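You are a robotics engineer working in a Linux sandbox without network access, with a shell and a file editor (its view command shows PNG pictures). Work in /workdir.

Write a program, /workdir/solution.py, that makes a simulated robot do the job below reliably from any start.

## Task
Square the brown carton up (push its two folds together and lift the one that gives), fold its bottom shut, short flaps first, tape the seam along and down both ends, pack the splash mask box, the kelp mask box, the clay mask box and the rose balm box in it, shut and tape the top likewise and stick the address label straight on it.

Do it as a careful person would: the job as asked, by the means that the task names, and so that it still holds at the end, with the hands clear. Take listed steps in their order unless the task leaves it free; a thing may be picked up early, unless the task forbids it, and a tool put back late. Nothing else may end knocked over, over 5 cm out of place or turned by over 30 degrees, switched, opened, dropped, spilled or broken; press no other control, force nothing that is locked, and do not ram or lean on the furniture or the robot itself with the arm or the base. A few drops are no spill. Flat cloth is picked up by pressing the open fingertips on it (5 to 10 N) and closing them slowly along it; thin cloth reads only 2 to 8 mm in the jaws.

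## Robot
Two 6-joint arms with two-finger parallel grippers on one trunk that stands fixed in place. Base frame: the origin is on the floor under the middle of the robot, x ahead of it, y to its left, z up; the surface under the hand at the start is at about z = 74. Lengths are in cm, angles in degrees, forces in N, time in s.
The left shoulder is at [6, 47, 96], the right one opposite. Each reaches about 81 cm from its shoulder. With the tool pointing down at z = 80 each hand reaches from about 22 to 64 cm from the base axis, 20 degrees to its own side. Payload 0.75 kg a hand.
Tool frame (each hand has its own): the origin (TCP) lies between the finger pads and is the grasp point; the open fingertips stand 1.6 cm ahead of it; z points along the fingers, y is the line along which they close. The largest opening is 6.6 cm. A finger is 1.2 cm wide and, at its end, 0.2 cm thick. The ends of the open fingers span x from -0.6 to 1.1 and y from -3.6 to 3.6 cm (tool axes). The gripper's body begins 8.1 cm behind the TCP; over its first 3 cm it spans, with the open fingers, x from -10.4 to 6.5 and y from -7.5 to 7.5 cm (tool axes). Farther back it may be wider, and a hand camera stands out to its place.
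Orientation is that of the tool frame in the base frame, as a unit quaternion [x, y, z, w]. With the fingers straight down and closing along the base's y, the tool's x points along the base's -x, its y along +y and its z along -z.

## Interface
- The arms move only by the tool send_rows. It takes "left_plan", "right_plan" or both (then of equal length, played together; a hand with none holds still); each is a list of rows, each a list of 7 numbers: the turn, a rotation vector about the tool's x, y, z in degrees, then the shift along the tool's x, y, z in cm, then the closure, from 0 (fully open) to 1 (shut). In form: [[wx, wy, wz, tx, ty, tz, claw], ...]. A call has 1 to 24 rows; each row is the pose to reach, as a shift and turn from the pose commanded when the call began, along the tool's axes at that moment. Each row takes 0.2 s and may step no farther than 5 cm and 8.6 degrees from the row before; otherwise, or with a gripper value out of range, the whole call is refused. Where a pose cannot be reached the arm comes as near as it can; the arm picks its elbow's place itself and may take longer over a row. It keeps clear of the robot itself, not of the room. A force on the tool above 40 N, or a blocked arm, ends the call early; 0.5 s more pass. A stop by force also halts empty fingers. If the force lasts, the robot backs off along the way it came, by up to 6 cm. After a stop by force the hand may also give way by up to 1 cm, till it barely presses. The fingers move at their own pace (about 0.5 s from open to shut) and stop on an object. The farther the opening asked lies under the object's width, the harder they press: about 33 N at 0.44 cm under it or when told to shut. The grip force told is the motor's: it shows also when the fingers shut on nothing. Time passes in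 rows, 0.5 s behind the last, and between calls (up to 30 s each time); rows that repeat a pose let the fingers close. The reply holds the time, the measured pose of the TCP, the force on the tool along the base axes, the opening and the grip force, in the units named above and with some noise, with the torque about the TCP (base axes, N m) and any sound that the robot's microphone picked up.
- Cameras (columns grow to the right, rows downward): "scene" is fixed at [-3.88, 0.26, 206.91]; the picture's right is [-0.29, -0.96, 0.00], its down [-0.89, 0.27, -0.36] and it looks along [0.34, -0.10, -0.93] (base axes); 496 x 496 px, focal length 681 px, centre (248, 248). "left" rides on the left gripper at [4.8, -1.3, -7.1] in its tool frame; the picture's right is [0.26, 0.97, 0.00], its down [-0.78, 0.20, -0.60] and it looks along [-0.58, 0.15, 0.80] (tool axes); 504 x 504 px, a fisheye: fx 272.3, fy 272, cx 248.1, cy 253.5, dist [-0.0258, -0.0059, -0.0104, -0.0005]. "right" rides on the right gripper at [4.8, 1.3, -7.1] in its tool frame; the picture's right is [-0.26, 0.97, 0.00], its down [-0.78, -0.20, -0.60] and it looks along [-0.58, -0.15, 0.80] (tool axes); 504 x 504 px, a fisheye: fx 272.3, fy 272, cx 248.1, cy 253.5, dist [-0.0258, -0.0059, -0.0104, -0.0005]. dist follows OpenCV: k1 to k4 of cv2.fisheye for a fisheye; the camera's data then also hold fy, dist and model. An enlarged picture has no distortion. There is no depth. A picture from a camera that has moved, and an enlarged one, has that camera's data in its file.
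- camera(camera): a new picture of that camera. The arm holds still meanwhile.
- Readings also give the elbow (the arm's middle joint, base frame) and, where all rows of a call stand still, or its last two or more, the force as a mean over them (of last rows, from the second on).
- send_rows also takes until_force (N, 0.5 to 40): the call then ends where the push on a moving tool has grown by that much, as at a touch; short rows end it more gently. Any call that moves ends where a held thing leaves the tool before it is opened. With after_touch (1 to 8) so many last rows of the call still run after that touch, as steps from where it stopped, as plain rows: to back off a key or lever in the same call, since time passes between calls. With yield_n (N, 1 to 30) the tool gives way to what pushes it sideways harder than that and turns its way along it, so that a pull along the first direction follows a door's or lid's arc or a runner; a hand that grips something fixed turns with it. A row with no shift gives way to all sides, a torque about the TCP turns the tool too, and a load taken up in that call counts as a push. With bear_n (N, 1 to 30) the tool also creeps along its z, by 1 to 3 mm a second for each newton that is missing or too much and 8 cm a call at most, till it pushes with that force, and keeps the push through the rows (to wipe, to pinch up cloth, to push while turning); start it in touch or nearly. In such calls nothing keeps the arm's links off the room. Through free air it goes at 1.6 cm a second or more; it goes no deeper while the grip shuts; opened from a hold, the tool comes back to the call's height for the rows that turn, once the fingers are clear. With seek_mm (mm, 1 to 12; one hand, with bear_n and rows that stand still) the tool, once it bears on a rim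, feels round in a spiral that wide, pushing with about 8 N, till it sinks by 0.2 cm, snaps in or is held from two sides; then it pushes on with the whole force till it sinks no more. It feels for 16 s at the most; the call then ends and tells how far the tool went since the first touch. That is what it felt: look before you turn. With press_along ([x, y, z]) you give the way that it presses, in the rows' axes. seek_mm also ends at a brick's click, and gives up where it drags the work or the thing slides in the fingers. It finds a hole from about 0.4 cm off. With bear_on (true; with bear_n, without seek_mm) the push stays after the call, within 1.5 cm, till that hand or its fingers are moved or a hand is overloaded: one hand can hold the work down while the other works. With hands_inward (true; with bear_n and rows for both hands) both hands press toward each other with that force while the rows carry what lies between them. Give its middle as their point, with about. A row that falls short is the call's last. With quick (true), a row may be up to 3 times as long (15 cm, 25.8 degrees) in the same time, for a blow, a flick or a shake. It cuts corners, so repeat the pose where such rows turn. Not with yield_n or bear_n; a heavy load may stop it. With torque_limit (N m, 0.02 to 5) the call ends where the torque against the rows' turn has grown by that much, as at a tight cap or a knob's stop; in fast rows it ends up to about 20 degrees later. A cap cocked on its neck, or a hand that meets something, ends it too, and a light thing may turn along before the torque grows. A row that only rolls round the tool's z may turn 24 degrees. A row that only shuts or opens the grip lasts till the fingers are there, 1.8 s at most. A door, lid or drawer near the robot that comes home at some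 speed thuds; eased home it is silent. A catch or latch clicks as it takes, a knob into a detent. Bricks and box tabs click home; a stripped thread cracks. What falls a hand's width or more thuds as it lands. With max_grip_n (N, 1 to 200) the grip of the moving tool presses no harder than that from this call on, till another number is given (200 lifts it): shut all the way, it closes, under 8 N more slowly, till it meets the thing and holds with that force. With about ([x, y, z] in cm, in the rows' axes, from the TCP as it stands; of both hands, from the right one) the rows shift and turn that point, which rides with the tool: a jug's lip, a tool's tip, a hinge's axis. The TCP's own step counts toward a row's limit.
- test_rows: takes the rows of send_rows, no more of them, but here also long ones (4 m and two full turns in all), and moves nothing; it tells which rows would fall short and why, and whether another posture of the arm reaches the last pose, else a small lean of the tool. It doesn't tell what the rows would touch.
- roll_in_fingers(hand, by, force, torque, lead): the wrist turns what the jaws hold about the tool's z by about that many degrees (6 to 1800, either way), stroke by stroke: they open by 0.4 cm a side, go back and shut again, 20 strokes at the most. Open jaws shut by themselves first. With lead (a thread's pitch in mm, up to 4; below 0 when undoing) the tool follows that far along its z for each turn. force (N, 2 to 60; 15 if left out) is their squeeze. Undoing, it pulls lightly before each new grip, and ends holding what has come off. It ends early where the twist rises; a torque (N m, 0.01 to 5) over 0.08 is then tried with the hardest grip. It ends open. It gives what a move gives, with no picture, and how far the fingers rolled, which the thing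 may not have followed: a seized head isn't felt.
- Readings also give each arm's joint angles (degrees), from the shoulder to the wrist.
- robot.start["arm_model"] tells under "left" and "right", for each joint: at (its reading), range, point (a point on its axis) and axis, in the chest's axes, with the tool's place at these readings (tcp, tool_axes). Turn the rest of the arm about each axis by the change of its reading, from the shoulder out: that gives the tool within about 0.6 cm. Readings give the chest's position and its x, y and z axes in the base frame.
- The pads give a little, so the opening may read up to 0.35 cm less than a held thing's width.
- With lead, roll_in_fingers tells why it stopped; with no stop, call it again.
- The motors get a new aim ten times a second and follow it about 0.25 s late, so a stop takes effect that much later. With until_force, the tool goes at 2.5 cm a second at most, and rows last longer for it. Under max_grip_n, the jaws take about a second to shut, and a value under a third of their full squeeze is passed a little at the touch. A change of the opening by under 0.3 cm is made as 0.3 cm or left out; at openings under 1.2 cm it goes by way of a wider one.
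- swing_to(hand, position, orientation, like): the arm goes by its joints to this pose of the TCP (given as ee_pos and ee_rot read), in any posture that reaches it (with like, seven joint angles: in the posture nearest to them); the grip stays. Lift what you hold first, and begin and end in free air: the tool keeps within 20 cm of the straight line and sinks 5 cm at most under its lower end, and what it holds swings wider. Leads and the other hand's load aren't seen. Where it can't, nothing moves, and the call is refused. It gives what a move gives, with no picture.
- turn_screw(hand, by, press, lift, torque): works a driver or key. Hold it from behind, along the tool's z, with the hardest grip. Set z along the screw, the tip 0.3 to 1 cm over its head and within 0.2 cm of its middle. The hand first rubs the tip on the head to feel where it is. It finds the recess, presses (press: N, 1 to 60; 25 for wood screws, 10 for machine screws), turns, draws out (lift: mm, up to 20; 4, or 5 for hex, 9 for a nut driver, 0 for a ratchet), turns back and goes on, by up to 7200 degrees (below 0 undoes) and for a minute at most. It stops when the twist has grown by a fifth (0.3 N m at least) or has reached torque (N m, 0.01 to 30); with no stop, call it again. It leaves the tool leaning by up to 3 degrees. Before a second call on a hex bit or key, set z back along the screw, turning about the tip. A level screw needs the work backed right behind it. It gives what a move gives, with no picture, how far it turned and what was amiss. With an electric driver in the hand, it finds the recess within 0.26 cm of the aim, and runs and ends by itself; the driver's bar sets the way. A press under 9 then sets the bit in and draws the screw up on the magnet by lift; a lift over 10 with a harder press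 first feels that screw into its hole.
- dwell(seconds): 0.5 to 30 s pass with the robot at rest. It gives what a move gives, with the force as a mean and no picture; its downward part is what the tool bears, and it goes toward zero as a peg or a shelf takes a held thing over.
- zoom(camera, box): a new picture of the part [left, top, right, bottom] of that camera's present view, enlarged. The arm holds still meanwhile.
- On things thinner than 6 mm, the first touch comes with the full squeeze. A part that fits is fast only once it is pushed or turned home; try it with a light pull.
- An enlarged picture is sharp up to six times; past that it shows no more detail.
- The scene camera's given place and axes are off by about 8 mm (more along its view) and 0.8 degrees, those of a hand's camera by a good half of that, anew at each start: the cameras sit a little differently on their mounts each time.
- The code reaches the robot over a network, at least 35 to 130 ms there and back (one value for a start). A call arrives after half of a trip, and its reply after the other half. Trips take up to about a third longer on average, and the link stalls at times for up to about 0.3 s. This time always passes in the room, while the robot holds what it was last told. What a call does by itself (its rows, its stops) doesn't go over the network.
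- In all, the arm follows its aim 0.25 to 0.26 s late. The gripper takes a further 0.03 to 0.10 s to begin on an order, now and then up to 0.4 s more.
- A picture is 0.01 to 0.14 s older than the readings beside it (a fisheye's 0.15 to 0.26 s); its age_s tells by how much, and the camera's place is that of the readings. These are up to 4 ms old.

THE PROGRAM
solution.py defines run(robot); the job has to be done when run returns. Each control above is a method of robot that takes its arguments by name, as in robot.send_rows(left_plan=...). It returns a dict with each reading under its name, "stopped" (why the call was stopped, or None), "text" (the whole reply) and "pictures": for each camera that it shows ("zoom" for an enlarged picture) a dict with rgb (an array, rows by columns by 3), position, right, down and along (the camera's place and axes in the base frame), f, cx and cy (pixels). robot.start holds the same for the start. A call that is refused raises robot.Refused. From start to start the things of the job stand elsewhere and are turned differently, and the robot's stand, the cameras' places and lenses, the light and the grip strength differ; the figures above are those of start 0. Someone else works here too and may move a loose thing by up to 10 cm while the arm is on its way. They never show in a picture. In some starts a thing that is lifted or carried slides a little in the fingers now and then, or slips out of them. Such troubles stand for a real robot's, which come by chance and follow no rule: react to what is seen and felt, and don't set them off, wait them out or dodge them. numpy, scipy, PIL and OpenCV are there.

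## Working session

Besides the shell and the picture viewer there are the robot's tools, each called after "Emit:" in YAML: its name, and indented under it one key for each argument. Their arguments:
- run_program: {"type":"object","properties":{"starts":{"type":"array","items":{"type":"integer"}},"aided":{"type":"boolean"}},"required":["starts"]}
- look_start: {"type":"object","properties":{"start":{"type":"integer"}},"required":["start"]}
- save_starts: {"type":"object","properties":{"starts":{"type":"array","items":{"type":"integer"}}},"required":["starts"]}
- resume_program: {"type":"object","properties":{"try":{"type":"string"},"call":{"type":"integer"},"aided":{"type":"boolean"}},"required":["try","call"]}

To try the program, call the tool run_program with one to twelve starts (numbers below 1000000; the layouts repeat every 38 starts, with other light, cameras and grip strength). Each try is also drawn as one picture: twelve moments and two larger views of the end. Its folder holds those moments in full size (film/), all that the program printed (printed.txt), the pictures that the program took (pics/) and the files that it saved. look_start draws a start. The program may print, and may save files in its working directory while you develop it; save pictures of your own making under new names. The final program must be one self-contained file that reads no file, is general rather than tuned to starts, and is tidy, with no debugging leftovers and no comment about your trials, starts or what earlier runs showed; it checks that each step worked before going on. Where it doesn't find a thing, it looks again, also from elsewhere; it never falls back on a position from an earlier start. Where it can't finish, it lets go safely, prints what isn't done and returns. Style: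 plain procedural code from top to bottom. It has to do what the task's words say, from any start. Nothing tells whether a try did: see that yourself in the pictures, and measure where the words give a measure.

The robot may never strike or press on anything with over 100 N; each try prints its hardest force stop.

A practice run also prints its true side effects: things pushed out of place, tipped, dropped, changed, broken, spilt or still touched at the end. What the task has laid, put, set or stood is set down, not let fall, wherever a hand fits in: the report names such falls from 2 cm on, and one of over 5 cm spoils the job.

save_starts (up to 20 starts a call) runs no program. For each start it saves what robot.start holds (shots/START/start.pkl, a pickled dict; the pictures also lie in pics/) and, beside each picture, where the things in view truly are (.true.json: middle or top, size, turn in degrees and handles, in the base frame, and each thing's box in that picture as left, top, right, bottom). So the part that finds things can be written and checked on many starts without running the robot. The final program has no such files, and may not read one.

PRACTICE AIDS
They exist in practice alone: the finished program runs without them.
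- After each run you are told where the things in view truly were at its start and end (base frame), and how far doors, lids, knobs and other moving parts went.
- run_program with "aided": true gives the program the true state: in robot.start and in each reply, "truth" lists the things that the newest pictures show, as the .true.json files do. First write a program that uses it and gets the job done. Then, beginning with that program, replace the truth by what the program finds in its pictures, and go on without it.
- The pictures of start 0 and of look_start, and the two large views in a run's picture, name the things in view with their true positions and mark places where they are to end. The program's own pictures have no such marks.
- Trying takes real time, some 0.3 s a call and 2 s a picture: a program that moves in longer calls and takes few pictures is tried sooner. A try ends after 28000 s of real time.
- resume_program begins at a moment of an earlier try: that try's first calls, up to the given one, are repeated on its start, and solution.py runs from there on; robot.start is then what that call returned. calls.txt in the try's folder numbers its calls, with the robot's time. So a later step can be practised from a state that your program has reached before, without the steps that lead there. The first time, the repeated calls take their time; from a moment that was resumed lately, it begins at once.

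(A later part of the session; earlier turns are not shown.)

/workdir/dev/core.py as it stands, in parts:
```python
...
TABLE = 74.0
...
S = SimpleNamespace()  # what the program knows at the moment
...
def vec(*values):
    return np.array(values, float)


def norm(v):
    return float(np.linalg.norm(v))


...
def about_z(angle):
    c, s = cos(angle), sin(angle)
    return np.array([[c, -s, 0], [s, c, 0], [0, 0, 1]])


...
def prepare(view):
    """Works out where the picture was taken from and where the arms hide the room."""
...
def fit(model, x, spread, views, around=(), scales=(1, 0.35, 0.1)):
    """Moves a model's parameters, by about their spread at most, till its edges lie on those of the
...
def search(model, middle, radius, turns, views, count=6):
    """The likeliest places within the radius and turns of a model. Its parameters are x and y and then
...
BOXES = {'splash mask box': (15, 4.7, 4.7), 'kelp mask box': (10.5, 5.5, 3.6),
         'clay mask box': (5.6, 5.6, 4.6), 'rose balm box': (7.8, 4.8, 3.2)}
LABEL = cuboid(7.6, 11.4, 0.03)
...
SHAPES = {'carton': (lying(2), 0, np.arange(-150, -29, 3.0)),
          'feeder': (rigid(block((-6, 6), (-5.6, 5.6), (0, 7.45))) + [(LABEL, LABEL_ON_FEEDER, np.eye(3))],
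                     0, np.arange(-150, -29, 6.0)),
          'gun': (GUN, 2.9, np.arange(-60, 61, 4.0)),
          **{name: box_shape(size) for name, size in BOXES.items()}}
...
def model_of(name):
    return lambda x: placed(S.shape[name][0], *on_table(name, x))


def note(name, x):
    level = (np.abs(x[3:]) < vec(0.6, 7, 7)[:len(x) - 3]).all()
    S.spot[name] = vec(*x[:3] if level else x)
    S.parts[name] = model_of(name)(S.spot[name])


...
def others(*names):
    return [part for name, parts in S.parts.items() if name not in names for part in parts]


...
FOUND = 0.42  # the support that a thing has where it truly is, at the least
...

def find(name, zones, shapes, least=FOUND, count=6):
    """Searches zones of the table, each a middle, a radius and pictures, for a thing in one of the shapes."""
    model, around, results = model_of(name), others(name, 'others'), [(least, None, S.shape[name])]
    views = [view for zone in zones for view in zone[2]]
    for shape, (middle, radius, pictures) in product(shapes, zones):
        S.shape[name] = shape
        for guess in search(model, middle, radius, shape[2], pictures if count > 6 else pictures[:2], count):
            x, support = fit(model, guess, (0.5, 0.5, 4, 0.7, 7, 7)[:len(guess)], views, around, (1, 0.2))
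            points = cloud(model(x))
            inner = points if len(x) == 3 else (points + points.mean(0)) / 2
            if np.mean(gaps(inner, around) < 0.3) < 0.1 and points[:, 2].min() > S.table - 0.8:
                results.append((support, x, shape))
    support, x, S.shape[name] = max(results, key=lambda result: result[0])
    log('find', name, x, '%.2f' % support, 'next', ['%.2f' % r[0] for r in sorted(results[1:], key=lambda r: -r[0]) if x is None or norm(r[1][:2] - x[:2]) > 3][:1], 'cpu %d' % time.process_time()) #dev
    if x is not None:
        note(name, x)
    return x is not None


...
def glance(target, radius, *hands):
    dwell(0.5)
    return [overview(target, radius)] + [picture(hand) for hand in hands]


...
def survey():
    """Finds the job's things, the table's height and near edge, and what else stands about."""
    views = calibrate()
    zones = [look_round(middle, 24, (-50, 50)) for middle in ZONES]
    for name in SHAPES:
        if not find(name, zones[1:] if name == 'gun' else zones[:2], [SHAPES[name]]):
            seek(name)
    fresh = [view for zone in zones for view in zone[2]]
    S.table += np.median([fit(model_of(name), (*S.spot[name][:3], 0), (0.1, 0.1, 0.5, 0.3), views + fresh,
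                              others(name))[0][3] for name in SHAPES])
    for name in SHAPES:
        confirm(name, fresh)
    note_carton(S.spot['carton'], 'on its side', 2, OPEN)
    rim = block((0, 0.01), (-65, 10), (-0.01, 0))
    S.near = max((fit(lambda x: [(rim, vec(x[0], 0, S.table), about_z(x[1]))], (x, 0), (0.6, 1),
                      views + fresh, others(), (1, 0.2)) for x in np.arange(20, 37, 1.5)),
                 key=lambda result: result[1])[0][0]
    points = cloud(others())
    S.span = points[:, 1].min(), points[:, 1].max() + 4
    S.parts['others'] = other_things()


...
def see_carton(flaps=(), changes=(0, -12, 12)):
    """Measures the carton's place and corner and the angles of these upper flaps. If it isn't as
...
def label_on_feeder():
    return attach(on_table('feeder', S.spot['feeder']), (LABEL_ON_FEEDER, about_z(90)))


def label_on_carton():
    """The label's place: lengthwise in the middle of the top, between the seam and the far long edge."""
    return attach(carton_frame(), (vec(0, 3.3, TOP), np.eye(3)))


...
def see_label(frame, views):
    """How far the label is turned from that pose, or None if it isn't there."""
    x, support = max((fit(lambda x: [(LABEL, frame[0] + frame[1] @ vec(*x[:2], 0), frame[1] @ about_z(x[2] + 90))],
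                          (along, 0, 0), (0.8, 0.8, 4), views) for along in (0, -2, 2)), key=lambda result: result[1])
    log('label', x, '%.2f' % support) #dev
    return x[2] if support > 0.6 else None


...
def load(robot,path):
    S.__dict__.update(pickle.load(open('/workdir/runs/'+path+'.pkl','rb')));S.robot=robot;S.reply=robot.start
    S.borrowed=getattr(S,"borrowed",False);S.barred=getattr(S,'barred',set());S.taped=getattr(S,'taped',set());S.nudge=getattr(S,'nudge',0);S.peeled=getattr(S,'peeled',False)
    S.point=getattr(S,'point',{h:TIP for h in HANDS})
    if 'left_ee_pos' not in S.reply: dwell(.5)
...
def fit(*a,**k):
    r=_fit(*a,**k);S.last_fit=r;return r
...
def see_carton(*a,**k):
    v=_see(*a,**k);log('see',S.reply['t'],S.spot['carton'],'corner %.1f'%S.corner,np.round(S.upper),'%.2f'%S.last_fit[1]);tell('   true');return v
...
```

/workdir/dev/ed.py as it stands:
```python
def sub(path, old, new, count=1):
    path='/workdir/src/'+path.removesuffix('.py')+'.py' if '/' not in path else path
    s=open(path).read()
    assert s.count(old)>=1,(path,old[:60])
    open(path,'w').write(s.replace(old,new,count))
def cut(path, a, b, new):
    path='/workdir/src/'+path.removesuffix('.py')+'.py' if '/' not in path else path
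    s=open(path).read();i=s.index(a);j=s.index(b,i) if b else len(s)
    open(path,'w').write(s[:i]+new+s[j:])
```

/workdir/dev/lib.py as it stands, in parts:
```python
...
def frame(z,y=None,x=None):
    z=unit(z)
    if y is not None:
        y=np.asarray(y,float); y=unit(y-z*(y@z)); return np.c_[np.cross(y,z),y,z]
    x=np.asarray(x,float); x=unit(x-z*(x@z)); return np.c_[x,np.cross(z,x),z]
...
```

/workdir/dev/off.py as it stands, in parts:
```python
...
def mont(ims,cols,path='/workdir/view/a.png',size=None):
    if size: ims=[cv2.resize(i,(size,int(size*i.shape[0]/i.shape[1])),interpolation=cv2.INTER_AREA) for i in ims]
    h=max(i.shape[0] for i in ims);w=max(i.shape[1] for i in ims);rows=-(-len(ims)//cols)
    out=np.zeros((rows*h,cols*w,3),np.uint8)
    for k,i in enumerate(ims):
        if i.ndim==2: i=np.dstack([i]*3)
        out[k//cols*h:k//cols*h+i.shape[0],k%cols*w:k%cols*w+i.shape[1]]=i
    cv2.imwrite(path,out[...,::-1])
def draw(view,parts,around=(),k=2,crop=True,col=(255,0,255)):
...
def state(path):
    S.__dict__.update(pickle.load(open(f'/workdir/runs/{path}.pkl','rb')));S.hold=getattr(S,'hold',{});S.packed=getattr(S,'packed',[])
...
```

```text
truly, at the end (base frame, cm): brown carton middle [46.5, -20.0, 74.2], turned -88.0 degrees; splash mask box middle [38.5, 3.5, 76.3], turned -17.0 degrees; brown carton inside top [41.6, -20.1, 81.8], turned -88.0 degrees; kelp mask box middle [54.0, 4.0, 75.8], turned -171.0 degrees; clay mask box middle [42.2, 18.9, 76.3], turned 178.0 degrees; rose balm box middle [28.9, 16.4, 75.6], turned 43.0 degrees; address label middle [54.4, 15.8, 81.5], turned -88.0 degrees; red tape gun middle [45.4, -59.6, 76.9], turned 10.0 degrees; kelp oil vial middle [29.7, 44.2, 76.8], turned -90.0 degrees; white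 clay brush middle [49.5, 41.7, 81.0], turned -90.0 degrees; pink massage stone middle [43.2, 41.8, 78.5], turned -90.0 degrees; bamboo tray middle [42.7, 60.2, 75.5], turned -90.0 degrees; brown carton right bottom flap middle [38.1, -38.7, 74.4], turned to -0.0 degrees (shut 90.0, open 0.0); small pink bowl middle [33.2, 36.7, 75.8], turned -90.0 degrees; brown carton back bottom flap middle [37.6, -35.2, 75.1], turned to 0.0 degrees (shut 90.0, open 0.0); drying stand middle [48.7, 41.7, 75.5], turned -90.0 degrees
truly, parts that move: brown carton left bottom flap turns from 90 (shut) to 0 (open) degrees: 0 at the start, 0 to 0 on the way, 0 at the end; brown carton front bottom flap turns from 90 (shut) to 0 (open) degrees: 0 at the start, 0 to 0 on the way, 0 at the end; brown carton left wall turns from 90 (shut) to 0 (open) degrees: 2 at the start, 2 to 2 on the way, 2 at the end; brown carton back bottom flap turns from 90 (shut) to 0 (open) degrees: 0 at the start, 0 to 0 on the way, 0 at the end; brown carton back wall turns from 90 (shut) to 0 (open) degrees: 178 at the start, 178 to 178 on the way, 178 at the end; brown carton left top flap turns from 90 (shut) to 0 (open) degrees: 0 at the start, 0 to 0 on the way, 0 at the end; brown carton front top flap turns from 90 (shut) to 0 (open) degrees: 0 at the start, 0 to 0 on the way, 0 at the end; brown carton back top flap turns from 90 (shut) to 0 (open) degrees: 0 at the start, 0 to 0 on the way, 0 at the end
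SAVED state 171.6

start 196: the program ran to its end; ended at 165 s after 111 calls; force stops 0; side effects: none; picture: runs/141_start196/film.png
truly, at the start (base frame, cm): brown carton middle [42.6, -25.5, 74.2], turned -94.0 degrees; splash mask box middle [36.6, -7.2, 76.3], turned 5.0 degrees; brown carton inside top [37.7, -25.1, 81.8], turned -94.0 degrees; kelp mask box middle [57.2, -4.6, 75.8], turned -158.0 degrees; clay mask box middle [45.6, 10.6, 76.3], turned -65.0 degrees; rose balm box middle [31.8, 4.8, 75.6], turned -165.0 degrees; address label middle [55.2, 11.3, 81.5], turned -89.0 degrees; brown carton back wall middle [41.5, -40.4, 75.1], turned to 178.0 degrees (shut 90.0, open 0.0); brown carton back top flap middle [50.9, -41.1, 75.1], turned to 0.0 degrees (shut 90.0, open 0.0); brown carton back bottom flap middle [32.2, -39.7, 75.1], turned to 0.0 degrees (shut 90.0, open 0.0); brown carton left wall middle [42.9, -22.0, 74.8], turned to 2.0 degrees (shut 90.0, open 0.0); brown carton front top flap middle [52.0, -26.2, 74.2], turned to 0.0 degrees (shut 90.0, open 0.0); brown carton front bottom flap middle [33.3, -24.8, 74.2], turned to 0.0 degrees (shut 90.0, open 0.0); brown carton left top flap middle [51.8, -22.6, 74.8], turned to 0.0 degrees (shut 90.0, open 0.0); brown carton left bottom flap middle [33.9, -21.3, 74.8], turned to 0.0 degrees (shut 90.0, open 0.0); label feeder middle [57.8, 11.4, 77.7], turned -89.0 degrees
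truly, at the end (base frame, cm): brown carton middle [42.6, -25.5, 74.2], turned -94.0 degrees; splash mask box middle [36.6, -7.2, 76.3], turned 5.0 degrees; brown carton inside top [37.7, -25.1, 81.8], turned -94.0 degrees; kelp mask box middle [57.2, -4.6, 75.8], turned -158.0 degrees; clay mask box middle [45.6, 10.6, 76.3], turned -65.0 degrees; rose balm box middle [31.8, 4.8, 75.6], turned -165.0 degrees; address label middle [55.2, 11.3, 81.5], turned -89.0 degrees; red tape gun middle [44.5, -64.2, 76.9], turned 27.0 degrees; bamboo tray middle [42.7, 55.2, 75.5], turned -90.0 degrees; kelp oil vial middle [29.7, 39.2, 76.8], turned -90.0 degrees; white clay brush middle [49.5, 36.7, 81.0], turned -90.0 degrees; pink massage stone middle [43.2, 36.8, 78.5], turned -90.0 degrees; brown carton back bottom flap middle [32.2, -39.7, 75.1], turned to 0.0 degrees (shut 90.0, open 0.0); brown carton back wall middle [41.5, -40.4, 75.1], turned to 178.0 degrees (shut 90.0, open 0.0); jade face roller middle [55.1, 36.8, 80.8], turned -90.0 degrees; small pink bowl middle [33.2, 31.7, 75.8], turned -90.0 degrees
truly, parts that move: brown carton back wall turns from 90 (shut) to 0 (open) degrees: 178 at the start, 178 to 178 on the way, 178 at the end; brown carton back top flap turns from 90 (shut) to 0 (open) degrees: 0 at the start, 0 to 0 on the way, 0 at the end; brown carton back bottom flap turns from 90 (shut) to 0 (open) degrees: 0 at the start, 0 to 0 on the way, 0 at the end; brown carton left wall turns from 90 (shut) to 0 (open) degrees: 2 at the start, 2 to 2 on the way, 2 at the end; brown carton front top flap turns from 90 (shut) to 0 (open) degrees: 0 at the start, 0 to 0 on the way, 0 at the end; brown carton front bottom flap turns from 90 (shut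) to 0 (open) degrees: 0 at the start, 0 to 0 on the way, 0 at the end; brown carton left top flap turns from 90 (shut) to 0 (open) degrees: 0 at the start, 0 to 0 on the way, 0 at the end; brown carton left bottom flap turns from 90 (shut) to 0 (open) degrees: 0 at the start, 0 to 0 on the way, 0 at the end
SAVED state 165.5

start 197: the program ran to its end; ended at 165 s after 111 calls; force stops 0; side effects: none; picture: runs/141_start197/film.png
truly, at the start (base frame, cm): brown carton middle [44.7, -7.8, 74.2], turned -78.0 degrees; splash mask box middle [45.7, 16.7, 76.3], turned -41.0 degrees; brown carton inside top [39.8, -8.9, 81.8], turned -78.0 degrees; kelp mask box middle [65.8, 13.5, 75.8], turned 175.0 degrees; clay mask box middle [45.9, 31.6, 76.3], turned -174.0 degrees; rose balm box middle [31.9, 25.9, 75.6], turned -23.0 degrees; address label middle [59.8, 25.5, 81.5], turned -72.0 degrees; brown carton left bottom flap middle [35.1, -6.3, 74.8], turned to 0.0 degrees (shut 90.0, open 0.0); brown carton front bottom flap middle [35.5, -9.8, 74.2], turned to 0.0 degrees (shut 90.0, open 0.0); brown carton back bottom flap middle [38.7, -24.5, 75.1], turned to 0.0 degrees (shut 90.0, open 0.0); brown carton left wall middle [43.9, -4.4, 74.8], turned to 2.0 degrees (shut 90.0, open 0.0); brown carton back wall middle [47.9, -22.4, 75.1], turned to 178.0 degrees (shut 90.0, open 0.0); brown carton left top flap middle [52.7, -2.4, 74.8], turned to 0.0 degrees (shut 90.0, open 0.0); brown carton front top flap middle [53.8, -5.8, 74.2], turned to 0.0 degrees (shut 90.0, open 0.0); brown carton back top flap middle [57.1, -20.4, 75.1], turned to 0.0 degrees (shut 90.0, open 0.0); label feeder middle [62.3, 26.3, 77.7], turned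 -72.0 degrees
truly, at the end (base frame, cm): brown carton middle [44.7, -7.8, 74.2], turned -78.0 degrees; splash mask box middle [45.7, 16.7, 76.3], turned -41.0 degrees; brown carton inside top [39.8, -8.9, 81.8], turned -78.0 degrees; kelp mask box middle [65.8, 13.5, 75.8], turned 175.0 degrees; clay mask box middle [45.9, 31.6, 76.3], turned -174.0 degrees; rose balm box middle [31.9, 25.9, 75.6], turned -23.0 degrees; address label middle [59.8, 25.5, 81.5], turned -72.0 degrees; kelp oil vial middle [34.7, 59.2, 76.8], turned -90.0 degrees; pink massage stone middle [48.2, 56.8, 78.5], turned -90.0 degrees; small pink bowl middle [38.2, 51.7, 75.8], turned -90.0 degrees; white clay brush middle [54.5, 56.7, 81.0], turned -90.0 degrees; drying stand middle [53.7, 56.7, 75.5], turned -90.0 degrees; red tape gun middle [48.4, -40.0, 76.9], turned 3.0 degrees; bamboo tray middle [47.7, 75.2, 75.5], turned -90.0 degrees
truly, parts that move: brown carton left bottom flap turns from 90 (shut) to 0 (open) degrees: 0 at the start, 0 to 0 on the way, 0 at the end; brown carton front bottom flap turns from 90 (shut) to 0 (open) degrees: 0 at the start, 0 to 0 on the way, 0 at the end; brown carton back bottom flap turns from 90 (shut) to 0 (open) degrees: 0 at the start, 0 to 0 on the way, 0 at the end; brown carton left wall turns from 90 (shut) to 0 (open) degrees: 2 at the start, 2 to 2 on the way, 2 at the end; brown carton back wall turns from 90 (shut) to 0 (open) degrees: 178 at the start, 178 to 178 on the way, 178 at the end; brown carton left top flap turns from 90 (shut) to 0 (open) degrees: 0 at the start, 0 to 0 on the way, 0 at the end; brown carton front top flap turns from 90 (shut) to 0 (open) degrees: 0 at the start, 0 to 0 on the way, 0 at the end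; brown carton back top flap turns from 90 (shut) to 0 (open) degrees: 0 at the start, 0 to 0 on the way, 0 at the end
SAVED state 164.7

start 198: the program ran to its end; ended at 164 s after 111 calls; force stops 0; side effects: none; picture: runs/141_start198/film.png
truly, at the start (base frame, cm): brown carton middle [47.6, -16.4, 74.2], turned -70.0 degrees; splash mask box middle [41.0, 2.1, 76.3], turned -3.0 degrees; brown carton inside top [43.0, -18.1, 81.8], turned -70.0 degrees; kelp mask box middle [59.4, 3.0, 75.8], turned 167.0 degrees; clay mask box middle [42.9, 11.8, 76.3], turned -59.0 degrees; rose balm box middle [33.3, 13.2, 75.6], turned 109.0 degrees; address label middle [62.6, 16.0, 81.5], turned -98.0 degrees; brown carton left bottom flap middle [38.0, -16.2, 74.8], turned to 0.0 degrees (shut 90.0, open 0.0); brown carton front bottom flap middle [38.8, -19.6, 74.2], turned to 0.0 degrees (shut 90.0, open 0.0); brown carton left wall middle [46.5, -13.1, 74.8], turned to 2.0 degrees (shut 90.0, open 0.0); brown carton back bottom flap middle [43.9, -33.7, 75.1], turned to 0.0 degrees (shut 90.0, open 0.0); brown carton back wall middle [52.7, -30.5, 75.1], turned to 178.0 degrees (shut 90.0, open 0.0); brown carton left top flap middle [54.9, -10.1, 74.8], turned to 0.0 degrees (shut 90.0, open 0.0); brown carton front top flap middle [56.5, -13.2, 74.2], turned to 0.0 degrees (shut 90.0, open 0.0)
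truly, at the end (base frame, cm): brown carton middle [47.6, -16.4, 74.2], turned -70.0 degrees; splash mask box middle [41.0, 2.1, 76.3], turned -3.0 degrees; brown carton inside top [43.0, -18.1, 81.8], turned -70.0 degrees; kelp mask box middle [59.4, 3.0, 75.8], turned 167.0 degrees; clay mask box middle [42.9, 11.8, 76.3], turned -59.0 degrees; rose balm box middle [33.3, 13.2, 75.6], turned 109.0 degrees; address label middle [62.6, 16.0, 81.5], turned -98.0 degrees; kelp oil vial middle [34.7, 49.2, 76.8], turned -90.0 degrees; white clay brush middle [54.5, 46.7, 81.0], turned -90.0 degrees; small pink bowl middle [38.2, 41.7, 75.8], turned -90.0 degrees; bamboo tray middle [47.7, 65.2, 75.5], turned -90.0 degrees; drying stand middle [53.7, 46.7, 75.5], turned -90.0 degrees; brown carton back bottom flap middle [43.9, -33.7, 75.1], turned to 0.0 degrees (shut 90.0, open 0.0); red tape gun middle [59.5, -54.9, 76.9], turned 17.0 degrees
truly, parts that move: brown carton left bottom flap turns from 90 (shut) to 0 (open) degrees: 0 at the start, 0 to 0 on the way, 0 at the end; brown carton front bottom flap turns from 90 (shut) to 0 (open) degrees: 0 at the start, 0 to 0 on the way, 0 at the end; brown carton left wall turns from 90 (shut) to 0 (open) degrees: 2 at the start, 2 to 2 on the way, 2 at the end; brown carton back bottom flap turns from 90 (shut) to 0 (open) degrees: 0 at the start, 0 to 0 on the way, 0 at the end; brown carton back wall turns from 90 (shut) to 0 (open) degrees: 178 at the start, 178 to 178 on the way, 178 at the end; brown carton left top flap turns from 90 (shut) to 0 (open) degrees: 0 at the start, 0 to 0 on the way, 0 at the end; brown carton front top flap turns from 90 (shut) to 0 (open) degrees: 0 at the start, 0 to 0 on the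 way, 0 at the end; brown carton back top flap turns from 90 (shut) to 0 (open) degrees: 0 at the start, 0 to 0 on the way, 0 at the end
SAVED state 164.1

start 199: the program ran to its end; ended at 170 s after 111 calls; force stops 0; side effects: none; picture: runs/141_start199/film.png
truly, at the start (base frame, cm): brown carton middle [45.2, -33.2, 74.2], turned -79.0 degrees; splash mask box middle [36.7, -11.5, 76.3], turned -5.0 degrees; brown carton inside top [40.3, -34.1, 81.8], turned -79.0 degrees; kelp mask box middle [58.1, -8.1, 75.8], turned 170.0 degrees; clay mask box middle [42.9, 2.9, 76.3], turned -45.0 degrees; rose balm box middle [32.9, 10.0, 75.6], turned -100.0 degrees; address label middle [54.6, 7.0, 81.5], turned -96.0 degrees; brown carton front bottom flap middle [36.0, -34.9, 74.2], turned to 0.0 degrees (shut 90.0, open 0.0); brown carton left bottom flap middle [35.7, -31.4, 74.8], turned to 0.0 degrees (shut 90.0, open 0.0); brown carton left wall middle [44.5, -29.7, 74.8], turned to 2.0 degrees (shut 90.0, open 0.0); brown carton back bottom flap middle [38.8, -49.7, 75.1], turned to 0.0 degrees (shut 90.0, open 0.0); brown carton back wall middle [48.0, -47.9, 75.1], turned to 178.0 degrees (shut 90.0, open 0.0); brown carton front top flap middle [54.4, -31.4, 74.2], turned to 0.0 degrees (shut 90.0, open 0.0); brown carton left top flap middle [53.4, -28.1, 74.8], turned to 0.0 degrees (shut 90.0, open 0.0); brown carton back top flap middle [57.2, -46.2, 75.1], turned to 0.0 degrees (shut 90.0, open 0.0); small pink bowl middle [38.2, 26.7, 75.8], turned -90.0 degrees
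truly, at the end (base frame, cm): brown carton middle [45.2, -33.2, 74.2], turned -79.0 degrees; splash mask box middle [36.7, -11.5, 76.3], turned -5.0 degrees; brown carton inside top [40.3, -34.1, 81.8], turned -79.0 degrees; kelp mask box middle [58.1, -8.1, 75.8], turned 170.0 degrees; clay mask box middle [42.9, 2.9, 76.3], turned -45.0 degrees; rose balm box middle [32.9, 10.0, 75.6], turned -100.0 degrees; address label middle [54.6, 7.0, 81.5], turned -96.0 degrees; brown carton back bottom flap middle [38.8, -49.7, 75.1], turned to 0.0 degrees (shut 90.0, open 0.0); brown carton back wall middle [48.0, -47.9, 75.1], turned to 178.0 degrees (shut 90.0, open 0.0); bamboo tray middle [47.7, 50.2, 75.5], turned -90.0 degrees; kelp oil vial middle [34.7, 34.2, 76.8], turned -90.0 degrees; brown carton front bottom flap middle [36.0, -34.9, 74.2], turned to 0.0 degrees (shut 90.0, open 0.0); pink massage stone middle [48.2, 31.8, 78.5], turned -90.0 degrees; white clay brush middle [54.5, 31.7, 81.0], turned -90.0 degrees; brown carton left bottom flap middle [35.7, -31.4, 74.8], turned to 0.0 degrees (shut 90.0, open 0.0); brown carton back top flap middle [57.2, -46.2, 75.1], turned to 0.0 degrees (shut 90.0, open 0.0)
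truly, parts that move: brown carton front bottom flap turns from 90 (shut) to 0 (open) degrees: 0 at the start, 0 to 0 on the way, 0 at the end; brown carton left bottom flap turns from 90 (shut) to 0 (open) degrees: 0 at the start, 0 to 0 on the way, 0 at the end; brown carton left wall turns from 90 (shut) to 0 (open) degrees: 2 at the start, 2 to 2 on the way, 2 at the end; brown carton back bottom flap turns from 90 (shut) to 0 (open) degrees: 0 at the start, 0 to 0 on the way, 0 at the end; brown carton back wall turns from 90 (shut) to 0 (open) degrees: 178 at the start, 178 to 178 on the way, 178 at the end; brown carton front top flap turns from 90 (shut) to 0 (open) degrees: 0 at the start, 0 to 0 on the way, 0 at the end; brown carton left top flap turns from 90 (shut) to 0 (open) degrees: 0 at the start, 0 to 0 on the way, 0 at the end; brown carton back top flap turns from 90 (shut) to 0 (open) degrees: 0 at the start, 0 to 0 on the way, 0 at the end
SAVED state 170.3

start 200: the program ran to its end; ended at 168 s after 111 calls; force stops 0; side effects: none; picture: runs/141_start200/film.png
truly, at the start (base frame, cm): brown carton middle [51.9, -24.6, 74.2], turned -72.0 degrees; splash mask box middle [40.2, -7.2, 76.3], turned 6.0 degrees; brown carton inside top [47.2, -26.1, 81.8], turned -72.0 degrees; kelp mask box middle [60.5, -3.5, 75.8], turned -63.0 degrees; clay mask box middle [45.7, 3.0, 76.3], turned 173.0 degrees; rose balm box middle [43.7, 11.9, 75.6], turned -98.0 degrees; address label middle [56.0, 11.1, 81.5], turned -80.0 degrees; label feeder middle [58.6, 11.5, 77.7], turned -80.0 degrees; brown carton left bottom flap middle [42.3, -24.0, 74.8], turned to 0.0 degrees (shut 90.0, open 0.0); brown carton front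 bottom flap middle [43.0, -27.5, 74.2], turned to 0.0 degrees (shut 90.0, open 0.0); small pink bowl middle [38.2, 31.7, 75.8], turned -90.0 degrees; brown carton back bottom flap middle [47.6, -41.7, 75.1], turned to 0.0 degrees (shut 90.0, open 0.0); brown carton left wall middle [50.8, -21.2, 74.8], turned to 2.0 degrees (shut 90.0, open 0.0); brown carton back wall middle [56.5, -38.8, 75.1], turned to 178.0 degrees (shut 90.0, open 0.0); pink massage stone middle [48.2, 36.8, 78.5], turned -90.0 degrees; kelp oil vial middle [34.7, 39.2, 76.8], turned -90.0 degrees
truly, at the end (base frame, cm): brown carton middle [51.9, -24.6, 74.2], turned -72.0 degrees; splash mask box middle [40.2, -7.2, 76.3], turned 6.0 degrees; brown carton inside top [47.2, -26.1, 81.8], turned -72.0 degrees; kelp mask box middle [60.5, -3.5, 75.8], turned -63.0 degrees; clay mask box middle [45.7, 3.0, 76.3], turned 173.0 degrees; rose balm box middle [43.7, 11.9, 75.6], turned -98.0 degrees; address label middle [56.0, 11.1, 81.5], turned -80.0 degrees; kelp oil vial middle [34.7, 39.2, 76.8], turned -90.0 degrees; bamboo tray middle [47.7, 55.2, 75.5], turned -90.0 degrees; brown carton back bottom flap middle [47.6, -41.7, 75.1], turned to 0.0 degrees (shut 90.0, open 0.0); pink massage stone middle [48.2, 36.8, 78.5], turned -90.0 degrees; white clay brush middle [54.5, 36.7, 81.0], turned -90.0 degrees; small pink bowl middle [38.2, 31.7, 75.8], turned -90.0 degrees; red tape gun middle [59.2, -64.5, 76.9], turned 13.0 degrees; jade face roller middle [60.1, 36.8, 80.8], turned -90.0 degrees
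truly, parts that move: brown carton left bottom flap turns from 90 (shut) to 0 (open) degrees: 0 at the start, 0 to 0 on the way, 0 at the end; brown carton front bottom flap turns from 90 (shut) to 0 (open) degrees: 0 at the start, 0 to 0 on the way, 0 at the end; brown carton back bottom flap turns from 90 (shut) to 0 (open) degrees: 0 at the start, 0 to 0 on the way, 0 at the end; brown carton left wall turns from 90 (shut) to 0 (open) degrees: 2 at the start, 2 to 2 on the way, 2 at the end; brown carton back wall turns from 90 (shut) to 0 (open) degrees: 178 at the start, 178 to 178 on the way, 178 at the end; brown carton left top flap turns from 90 (shut) to 0 (open) degrees: 0 at the start, 0 to 0 on the way, 0 at the end; brown carton front top flap turns from 90 (shut) to 0 (open) degrees: 0 at the start, 0 to 0 on the way, 0 at the end; brown carton back top flap turns from 90 (shut) to 0 (open) degrees: 0 at the start, 0 to 0 on the way, 0 at the end
SAVED state 168.0
```

```bash
cd /workdir; cat > dev/sv.py <<'E'
exec(open('/workdir/dev/off.py').read())
def log(*a): print(*a)
def case2(s):
    state(f'141_start{s}/state');S.table=TABLE;S.shape=dict(SHAPES);S.spot={};S.parts={}
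    views,zones=pickle.load(open(f'/workdir/runs/141_start{s}/views.pkl','rb'))
    return [prepare(v) for v in views],[(m,r,[prepare(v) for v in vs]) for m,r,vs in zones]
L=pickle.load(open('/workdir/dev/layouts.pkl','rb'))
E
cat > /tmp/t1.py <<'E'
exec(open('/workdir/dev/sv.py').read())
s=153
views,zones=case2(s);T=L[s%38][0]
print(S.scene.origin,S.scene.focal)
name='kelp mask box';model=model_of(name)
fresh=[v for z in zones[:2] for v in z[2]]
x,sup=fit(model,T[name],(.5,.5,4),fresh);print(x,sup,[ '%.2f'%fit(model,x,(.01,.01,.01),[v])[1] for v in fresh])
print('with z',fit(model,(*x,0),(.5,.5,4,.7),fresh))
for pics in ([0,1],[0],[1],[2],[0,1,2]):
    print(pics,search(model,zones[0][0],24,SHAPES[name][2],[zones[0][2][k] for k in pics],12))
mont([draw(v,model(x)) for v in fresh[:5]],5,size=300)
E
python3 /tmp/t1.py | sed 's/array//g'
```

```text
[  9.81  67.74 135.49] [638.8 638.8]
[55.22  8.31  0.86] 0.5652565961647958 ['0.31', '0.54', '0.44', '0.26', '0.00', '0.56']
with z (([55.1 ,  7.78,  0.97,  0.4 ]), 0.6688043575626939)
[0, 1] [([54.6, 18.2,  6. ]), ([66.6, 32.6,  0. ]), ([64.2, 32.6,  0. ]), ([33., 23., 90.]), ([61.8, 32.6,  0. ]), ([54.6,  7.4,  0. ]), ([34.2, 17.6, 90. ]), ([34.8, 32.6,  0. ]), ([54.6, 13.4,  6. ]), ([ 54.6,  16.4, 156. ]), ([51.6, 18.2,  0. ]), ([44.4, 32.6,  0. ])]
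[0] [([33.6, 22.4, 90. ]), ([54.6, 18.2,  6. ]), ([34.8, 17. , 96. ]), ([43.8, 28.4, 96. ]), ([33.6, 18.8, 96. ]), ([ 54.6,  16.4, 156. ]), ([54. , 15.2, 84. ]), ([51.6, 17.6,  6. ]), ([24.6, 20.6,  0. ]), ([43.8, 32.6, 90. ]), ([29.4, 12.2, 90. ]), ([29.4, 15.8, 90. ])]
[1] [([34.8, 32.6,  0. ]), ([66.6, 32.6,  0. ]), ([55.2,  7.4,  0. ]), ([64.2, 32.6,  0. ]), ([61.8, 32.6,  0. ]), ([54.6, 18.2,  0. ]), ([ 38.4,  32. , 168. ]), ([58.8, 32.6,  0. ]), ([32.4, 30.2, 90. ]), ([ 54.6,   2.6, 174. ]), ([54.6, 14.6,  0. ]), ([42.6, 29. , 84. ])]
[2] [([70.8, 19.4,  0. ]), ([69. , 21.8, 90. ]), ([55.2,  8. ,  0. ]), ([71.4, 16.4,  0. ]), ([55.8, 12.8,  0. ]), ([38.4, 18.8, 96. ]), ([66. , 19.4, 78. ]), ([54.6, 18.2,  0. ]), ([38.4, 23.6, 96. ]), ([65.4, 21.8, 96. ]), ([71.4, 22.4, 78. ]), ([52.2, 18.2,  0. ])]
[0, 1, 2] [([54.6, 18.2,  0. ]), ([55.2,  8. ,  6. ]), ([55.2, 12.8,  0. ]), ([33., 23., 90.]), ([51.6, 18.2,  0. ]), ([34.2, 17.6, 90. ]), ([52.2, 10.4, 90. ]), ([70.8, 19.4,  0. ]), ([ 34.8,  21.8, 108. ]), ([69. , 21.8, 90. ]), ([33.6, 20. , 90. ]), ([52.2, 15.8, 96. ])]
```

View /workdir/view/a.png

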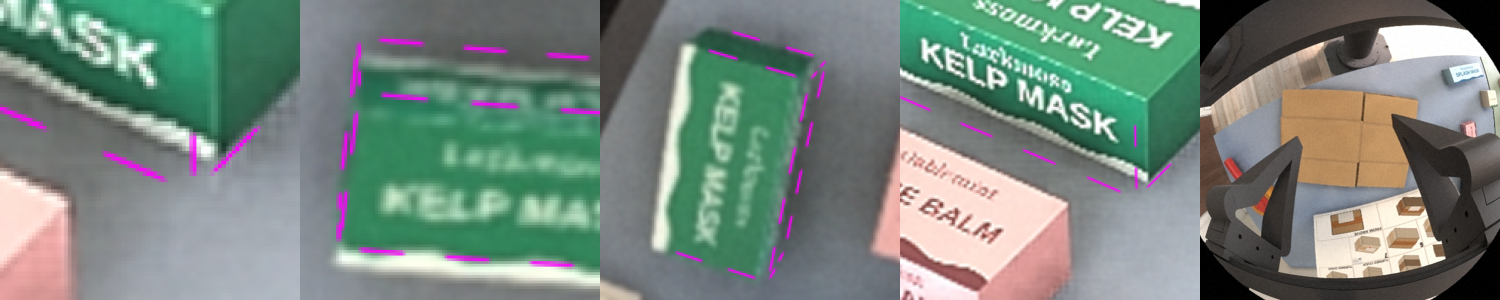

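```bash
cd /workdir; cp -r src dev/src_ctx20a; cat > /tmp/e.py <<'E'
exec(open('/workdir/dev/ed.py').read())
sub('d_things',"def find(name, zones, shapes, least=FOUND, count=6):","def find(name, zones, shapes, least, count):")
sub('d_things',"pictures if count > 6 else pictures[:2], count)","pictures, count)")
sub('d_things',"""    for name in SHAPES:
        if not find(name, zones[1:] if name == 'gun' else zones[:2], [SHAPES[name]]):
            seek(name)
    fresh = [view for zone in zones for view in zone[2]]
    S.table += np.median([fit(model_of(name), (*S.spot[name][:3], 0), (0.1, 0.1, 0.5, 0.3), views + fresh,
                              others(name))[0][3] for name in SHAPES])
    for name in SHAPES:
""","""    fresh, heights = [view for zone in zones for view in zone[2]], []
    for name in SHAPES:
        if not find(name, zones[1:] if name == 'gun' else zones[:2], [SHAPES[name]], 0.52 if name in BOXES else FOUND, 14):
            seek(name)
        heights.append(S.table + fit(model_of(name), (*S.spot[name][:3], 0), (0.3, 0.3, 0.5, 0.3), views + fresh,
                                     others(name))[0][3])
        S.table = np.median(heights)
    log('heights', vec(*heights)) #dev
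    for name in SHAPES:
""")
E
cat dev/ed.py; python3 /tmp/e.py; grep -n "find(" src/*.py | cut -c1-170
cat > /tmp/t2.py <<'E'
exec(open('/workdir/dev/sv.py').read())
for s in map(int,sys.argv[1:]):
    views,zones=case2(s);T=L[s%38][0];z=iter(zones);out=[]
    calibrate=lambda:views;look_round=lambda *a:next(z)
    def seek(n): out.append('SEEK '+n);note(n,T[n])
    def log(*a):
        if a[0]=='find': out.append(f"{a[1][:4]} {a[3]}/{(a[5] or [''])[0]}")
        else: out.append(str(a[1]-74))
    t=time.process_time();survey()
    print(s,' '.join(out),'near %.1f'%S.near,'worst %.1f'%max(norm(S.spot[n][:2]-T[n][:2]) for n in T),'cpu %d'%(time.process_time()-t),flush=True)
E
export OMP_NUM_THREADS=1 OPENBLAS_NUM_THREADS=1; (python3 /tmp/t2.py 153 191 229 192 193 194 > /tmp/o1 2>&1 & python3 /tmp/t2.py 195 196 197 198 199 200 > /tmp/o2 2>&1; wait); cat /tmp/o1 /tmp/o2
```

```text
def sub(path, old, new, count=1):
    path='/workdir/src/'+path.removesuffix('.py')+'.py' if '/' not in path else path
    s=open(path).read()
    assert s.count(old)>=1,(path,old[:60])
    open(path,'w').write(s.replace(old,new,count))
def cut(path, a, b, new):
    path='/workdir/src/'+path.removesuffix('.py')+'.py' if '/' not in path else path
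    s=open(path).read();i=s.index(a);j=s.index(b,i) if b else len(s)
    open(path,'w').write(s[:i]+new+s[j:])
src/d_things.py:212:def find(name, zones, shapes, least, count):
src/d_things.py:246:        if find(name, [zone], shapes, 0.56 if name in RESTS else FOUND, count):
src/d_things.py:251:        if name in RESTS and find(name, [(middle, 12, zone[2])], fallen(name, tilts, {0, *tops}), FOUND, 40):
src/d_things.py:253:    if not find(name, [look_round(middle, 24, (0, 80, -80)) for middle in ZONES], shapes, FOUND, count):
src/d_things.py:298:        if not find(name, zones[1:] if name == 'gun' else zones[:2], [SHAPES[name]], 0.52 if name in BOXES else FOUND, 14):
153 cart 0.50/0.39 feed 0.59/0.43 gun 0.71/0.26 spla 0.56/0.51 kelp 0.67/0.47 clay 0.59/0.46 rose 0.77/0.46 [0.32 0.43 0.4  0.17 0.34 0.26 0.31] near 27.3 worst 1.5 cpu 76
191 cart 0.48/0.37 feed 0.61/0.35 gun 0.70/0.22 spla 0.58/0.47 kelp 0.70/0.46 clay 0.60/0.40 rose 0.70/0.40 [0.28 0.37 0.36 0.14 0.28 0.24 0.27] near 27.2 worst 1.6 cpu 77
229 cart 0.49/0.35 feed 0.57/0.33 gun 0.71/0.24 spla 0.52/0.50 SEEK splash mask box kelp 0.70/0.38 clay 0.55/0.41 rose 0.66/0.41 [0.31 0.45 0.42 0.16 0.37 0.24 0.31] near 27.2 worst 1.6 cpu 77
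192 cart 0.50/0.36 feed 0.66/0.45 gun 0.67/0.28 spla 0.65/0.50 kelp 0.75/0.44 clay 0.69/0.44 rose 0.61/0.47 [-0.51 -0.57 -0.29 -0.42 -0.6  -0.5  -0.39] near 21.8 worst 2.3 cpu 81
193 cart 0.60/0.38 feed 0.65/0.44 gun 0.70/0.24 spla 0.64/0.43 kelp 0.65/0.41 clay 0.67/0.35 rose 0.57/0.37 [0.15 0.13 0.24 0.11 0.17 0.01 0.02] near 21.9 worst 0.6 cpu 78
194 cart 0.56/0.35 feed 0.60/0.42 gun 0.70/0.30 spla 0.75/0.48 kelp 0.77/0.47 clay 0.70/0.36 rose 0.63/0.46 [ 0.1   0.02  0.18 -0.02 -0.02 -0.02  0.11] near 27.0 worst 1.2 cpu 81
195 cart 0.55/0.38 feed 0.62/0.43 gun 0.72/0.36 spla 0.68/0.53 kelp 0.75/0.43 clay 0.69/0.37 rose 0.63/0.37 [ 0.09  0.06  0.07  0.02  0.08 -0.01 -0.01] near 22.4 worst 3.3 cpu 76
196 cart 0.53/0.39 feed 0.66/0.48 gun 0.68/0.30 spla 0.66/0.44 kelp 0.73/0.39 clay 0.70/0.37 rose 0.71/0.40 [ 0.24  0.13  0.04 -0.01  0.08  0.07 -0.01] near 22.9 worst 11.1 cpu 77
197 cart 0.55/0.36 feed 0.58/0.40 gun 0.69/0.30 spla 0.72/0.48 kelp 0.73/0.39 clay 0.69/0.33 rose 0.63/0.34 [-0.15 -0.4   0.01 -0.29 -0.33 -0.44 -0.27] near 26.8 worst 2.4 cpu 78
198 cart 0.52/0.37 feed 0.58/0.44 gun 0.76/0.33 spla 0.66/0.46 kelp 0.67/0.35 clay 0.56/0.31 rose 0.60/ [0.04 0.12 0.01 0.03 0.09 0.11 0.03] near 27.3 worst 1.6 cpu 81
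199 cart 0.58/0.34 feed 0.61/0.45 gun 0.68/0.27 spla 0.69/0.46 kelp 0.68/0.46 clay 0.72/0.39 rose 0.71/0.42 [-0.11 -0.05 -0.19 -0.08 -0.17 -0.03 -0.03] near 26.8 worst 10.9 cpu 80
200 cart 0.54/0.38 feed 0.63/0.46 gun 0.68/0.33 spla 0.69/0.42 kelp 0.71/0.49 clay 0.71/0.48 rose 0.73/0.48 [-0.38 -0.28 -0.42 -0.31 -0.37 -0.23 -0.22] near 27.7 worst 2.1 cpu 81
```

```bash
cd /workdir; cat src/k_label.py; grep -h "^label" runs/1[23]*/log.txt | cut -c1-110 | tail -32
```

```text
# ---------------------------------------------------------------- the label

PINCH = 4.3  # from the label's middle to the fingertips that hold it


def label_pose(frame, back, height, pitch, skew):
    """The left fingertips, one over the other, behind the label's middle and pitched down."""
    return by_tip(frame[0] + frame[1] @ vec(-PINCH - back, 0, height),
                  frame[1] @ about_y(pitch) @ about_z(skew) @ jaws(X, Z))


def label_on_feeder():
    return attach(on_table('feeder', S.spot['feeder']), (LABEL_ON_FEEDER, about_z(90)))


def label_on_carton():
    """The label's place: lengthwise in the middle of the top, between the seam and the far long edge."""
    return attach(carton_frame(), (vec(0, 3.3, TOP), np.eye(3)))


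def peeling_way(skew, pitch):
    """The left hand's poses to the label's free end, and from there upward till it is off the feeder."""
    return [label_pose(label_on_feeder(), back, height, max(pitch, least), skew) for back, height, least in
            ((5, 9, 20), (4, 0.5, 0), (0, 0.1, 0), (-0.3, 1.5, 22), (-1.3, 4, 28), (-2.8, 7.5, 30), (-2.8, 17, 28))]


def laying_way(skew):
    """The left hand's poses that set the label's far end down first and then the rest, and that leave it."""
    return [label_pose(label_on_carton(), back, height, 32, skew) for back, height in
            ((-3, 13), (-3, 7.5), (-1.5, 5), (-0.5, 2.8), (-0.1, 1.4), (0, 1.1), (3.5, 1.1), (7, 8))]


def label_grip():
    """The room, the skew and the pitch with which the left hand takes the label best."""
    options = []
    for pitch, skew in product((15, 19, 23), (0, -10, 10, -20)):
        way = peeling_way(skew, pitch)
        options.append((min(1.5, leeway('left', way + laying_way(skew)),
                            *(clearance(limb('left', pose), others('feeder')) for pose in way[:4])), skew, pitch))
    return max(options, key=lambda option: option[0])


def see_label(frame, views):
    """How far the label is turned from that pose, or None if it isn't there."""
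    x, support = max((fit(lambda x: [(LABEL, frame[0] + frame[1] @ vec(*x[:2], 0), frame[1] @ about_z(x[2] + 90))],
                          (along, 0, 0), (0.8, 0.8, 4), views) for along in (0, -2, 2)), key=lambda result: result[1])
    log('label', x, '%.2f' % support) #dev
    return x[2] if support > 0.6 else None


def pressing_pose(along, height=0.0):
    place, axes = label_on_carton()
    return leaning('right', place + axes @ vec(along, 0, 0.2 + height), axes @ tool(0.15 * Y - Z, -X))


def press_label(along):
    go({'right': [pressing_pose(along, 5), pressing_pose(along, 1.2)]})
    move({'right': pressing_pose(along)}, step=0.5, hold=2, pushes={'right': -8 * Z})


def rub_label(along):
    move({'right': pressing_pose(along)}, step=0.8, hold=2)
    ease('right')
    shift('right', 5 * Z)


def peel_label(skew, pitch):
    """Peels the label off the feeder and brings it over the carton. False if it stayed on the feeder."""
    seen = S.spot['feeder']
    park('right')
    grip('left', 0.6)
    travel('left', peeling_way(skew, pitch)[0])
    if not confirm('feeder', glance(label_on_feeder()[0], 16, 'left')) or norm(S.spot['feeder'][:2] - seen[:2]) > 2:
        return False
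    way = peeling_way(skew, pitch)
    go({'left': way[1]}, step=2)
    go({'left': way[2]}, step=1)
    grip('left', 1)
    move({'left': way[3:]}, step=0.8, angle=5)
    go({'left': laying_way(skew)[0]}, step=2.5)
    return see_label(label_on_feeder(), glance(label_on_feeder()[0], 16)) is None


def lay_label(skew):
    """Lays the held label on the carton and rubs it down."""
    way = laying_way(skew)
    move({'left': way[1:5]}, step=0.7)
    grip('right', 0.55)
    travel('right', pressing_pose(3, 8))
    press_label(3)
    send({'left': [way[5]] * 2}, {'left': 0.78})
    move({'left': way[6]}, step=0.5)
    move({'left': way[7]}, step=1.5)
    park('left')
    rub_label(-5.4)
    press_label(0)
    rub_label(5.4)


def stick_label():
    """Slides the carton aside if it bars the way to the feeder, labels it and looks at the label."""
    for _ in range(0 if S.peeled else 4):
        if label_grip()[0] < 1:
            slide_carton(S.taping + vec(0, -7, 6))
        room, skew, pitch = label_grip()
        log('label grip', '%.1f' % room, skew, pitch) #dev
        if room < -0.5:
            raise Failed('the left hand has no room at the feeder')
        S.peeled = peel_label(skew, pitch)
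        if S.peeled:
            lay_label(skew)
            break
    turned = see_label(label_on_carton(), see_carton())
    if turned is None or abs(turned) > 10:
        raise Failed('the label is not straight on the carton')
label [ 2.14  0.   -0.06] 0.23
label [-1.36  0.45 -0.52] 0.72
label grip 1.5 0 15
label [2.32 2.1  0.01] 0.37
label [-0.95 -0.   -0.28] 0.60
label grip 1.5 0 15
label [2.39 2.11 0.71] 0.49
label [-1.81  0.49 -0.  ] 0.69
label grip 1.5 -10 15
label [ 2.4   1.92 -0.36] 0.51
label [-0.26  0.49 -0.28] 0.77
label grip 1.5 0 15
label [ 2.38  2.17 -0.05] 0.51
label [-1.84  0.63  0.29] 0.77
label grip 1.5 0 19
label [ 2.39 -1.89  0.17] 0.48
label [-1.4   0.47 -0.11] 0.73
label grip 1.5 10 15
label [2.37 0.   0.03] 0.23
label [-2.49  0.41  0.53] 0.59
label [-0.62  0.15  0.68] 0.56
label [-0.62  0.15  0.66] 0.57
label [-0.61  0.11  0.48] 0.57
label grip 1.5 0 23
label [2.41 1.9  0.06] 0.40
label [-2.07  0.41  0.59] 0.70
label grip 1.5 0 15
label [2.37 2.06 0.17] 0.37
label [-1.7   0.21 -0.39] 0.71
label grip 1.5 0 15
label [2.41 2.08 0.03] 0.43
label [-0.93  0.81 -0.2 ] 0.71
```

```bash
cd /workdir; cat > /tmp/e.py <<'E'
exec(open('/workdir/dev/ed.py').read())
cut('k_label','def see_label','def pressing_pose','''def see_label(frame, views, spread):
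    """How far the label is turned from that pose, or None if it isn't there within a few times the spread."""
    x, support = max((fit(lambda x: [(LABEL, frame[0] + frame[1] @ vec(*x[:2], 0), frame[1] @ about_z(x[2] + 90))],
                          (along * spread, 0, 0), (spread, spread, 5 * spread), views) for along in (0, -2.5, 2.5)),
                     key=lambda result: result[1])
    log('label', x, '%.2f' % support) #dev
    return x[2] if support > 0.46 else None


''')
sub('k_label',"glance(label_on_feeder()[0], 16)) is None","glance(label_on_feeder()[0], 16), 0.2) is None")
sub('k_label',"see_label(label_on_carton(), see_carton())","see_label(label_on_carton(), see_carton(), 0.8)")
E
python3 /tmp/e.py
cat > /tmp/t3.py <<'E'
exec(open('/workdir/dev/sv.py').read())
for s in map(int,sys.argv[1:]):
    views,zones=case2(s);T=L[s%38][0];z=iter(zones);out=[]
    calibrate=lambda:views;look_round=lambda *a:next(z)
    def seek(n): out.append('SEEK '+n);note(n,T[n])
    def log(*a):
        if a[0]=='label': print(*a)
    survey()
    print(s,[(n[:4],S.spot[n],T[n]) for n in T if norm(S.spot[n][:2]-T[n][:2])>2])
    see_label(label_on_feeder(),zones[0][2][:1],0.2)
E
export OMP_NUM_THREADS=1 OPENBLAS_NUM_THREADS=1; (python3 /tmp/t3.py 196 > /tmp/o1 2>&1 & python3 /tmp/t3.py 199 > /tmp/o2 2>&1; wait); cat /tmp/o1 /tmp/o2 | sed 's/array//g'; cat dev/lay.py | head -20
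```

```text
196 [('gun', ([ 48.3 , -61.41,  26.7 ]), ([ 57.24, -67.97,  56.  ]))]
label [-0.02  0.02 -0.07] 0.79
199 [('gun', ([ 61.09, -70.94,  -9.1 ]), ([ 50.2, -70. ,   0. ]))]
label [ 0.01 -0.02  0.13] 0.78
import sys,json,glob
sys.path.insert(0,'/workdir/dev')
from lib import *
W=np.full((5*300,8*250,3),255,np.uint8)
for s in range(38):
    t={}
    for f in glob.glob(f'/workdir/shots/{s}/pics/000_*.true.json'):
        for k in json.load(open(f))['things']: t[k['name']]=k
    ox,oy=(s%8)*250,(s//8)*300
    px=lambda p:(int(ox+105-p[1]*2.1),int(oy+280-p[0]*3*0.7-40))
    def rect(c,yaw,a0,a1,b,col):
        u=azel(yaw,0)[:2];v=V(-u[1],u[0]);c=V(*c[:2])
        cv2.fillPoly(W,[np.array([px(c+u*a+v*k*b) for a,k in ((a0,1),(a1,1),(a1,-1),(a0,-1))])],col)
    for h in (47,-47): cv2.circle(W[oy:oy+300,ox:ox+250],tuple(np.subtract(px((6,h)),(ox,oy)).tolist()),int(60*2.1),(200,200,200))
    cv2.putText(W,str(s),(ox+5,oy+60),0,.6,(0,0,0))
    c=t.get('brown carton')
    if c: rect(c['centre'],c['yaw'],-11,25.9,12.95,(90,150,200))
    for n,col in (('splash mask box',(230,180,90)),('kelp mask box',(40,140,40)),('clay mask box',(120,220,230)),('rose balm box',(180,130,250)),('label feeder',(50,50,50)),('red tape gun',(0,0,220))):
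        if n in t: k=t[n];rect(k['centre'],k['yaw'],-k['size'][0]/2,k['size'][0]/2,k['size'][1]/2,col)
    if 'small pink bowl' in t: y=t['small pink bowl']['centre'];cv2.line(W,px((y[0]-11.2,y[1]-11.7)),px((80,y[1]-11.7)),(0,160,0));cv2.line(W,px((y[0]-11.2,y[1]-11.7)),px((y[0]-11.2,-60)),(0,160,0))
```

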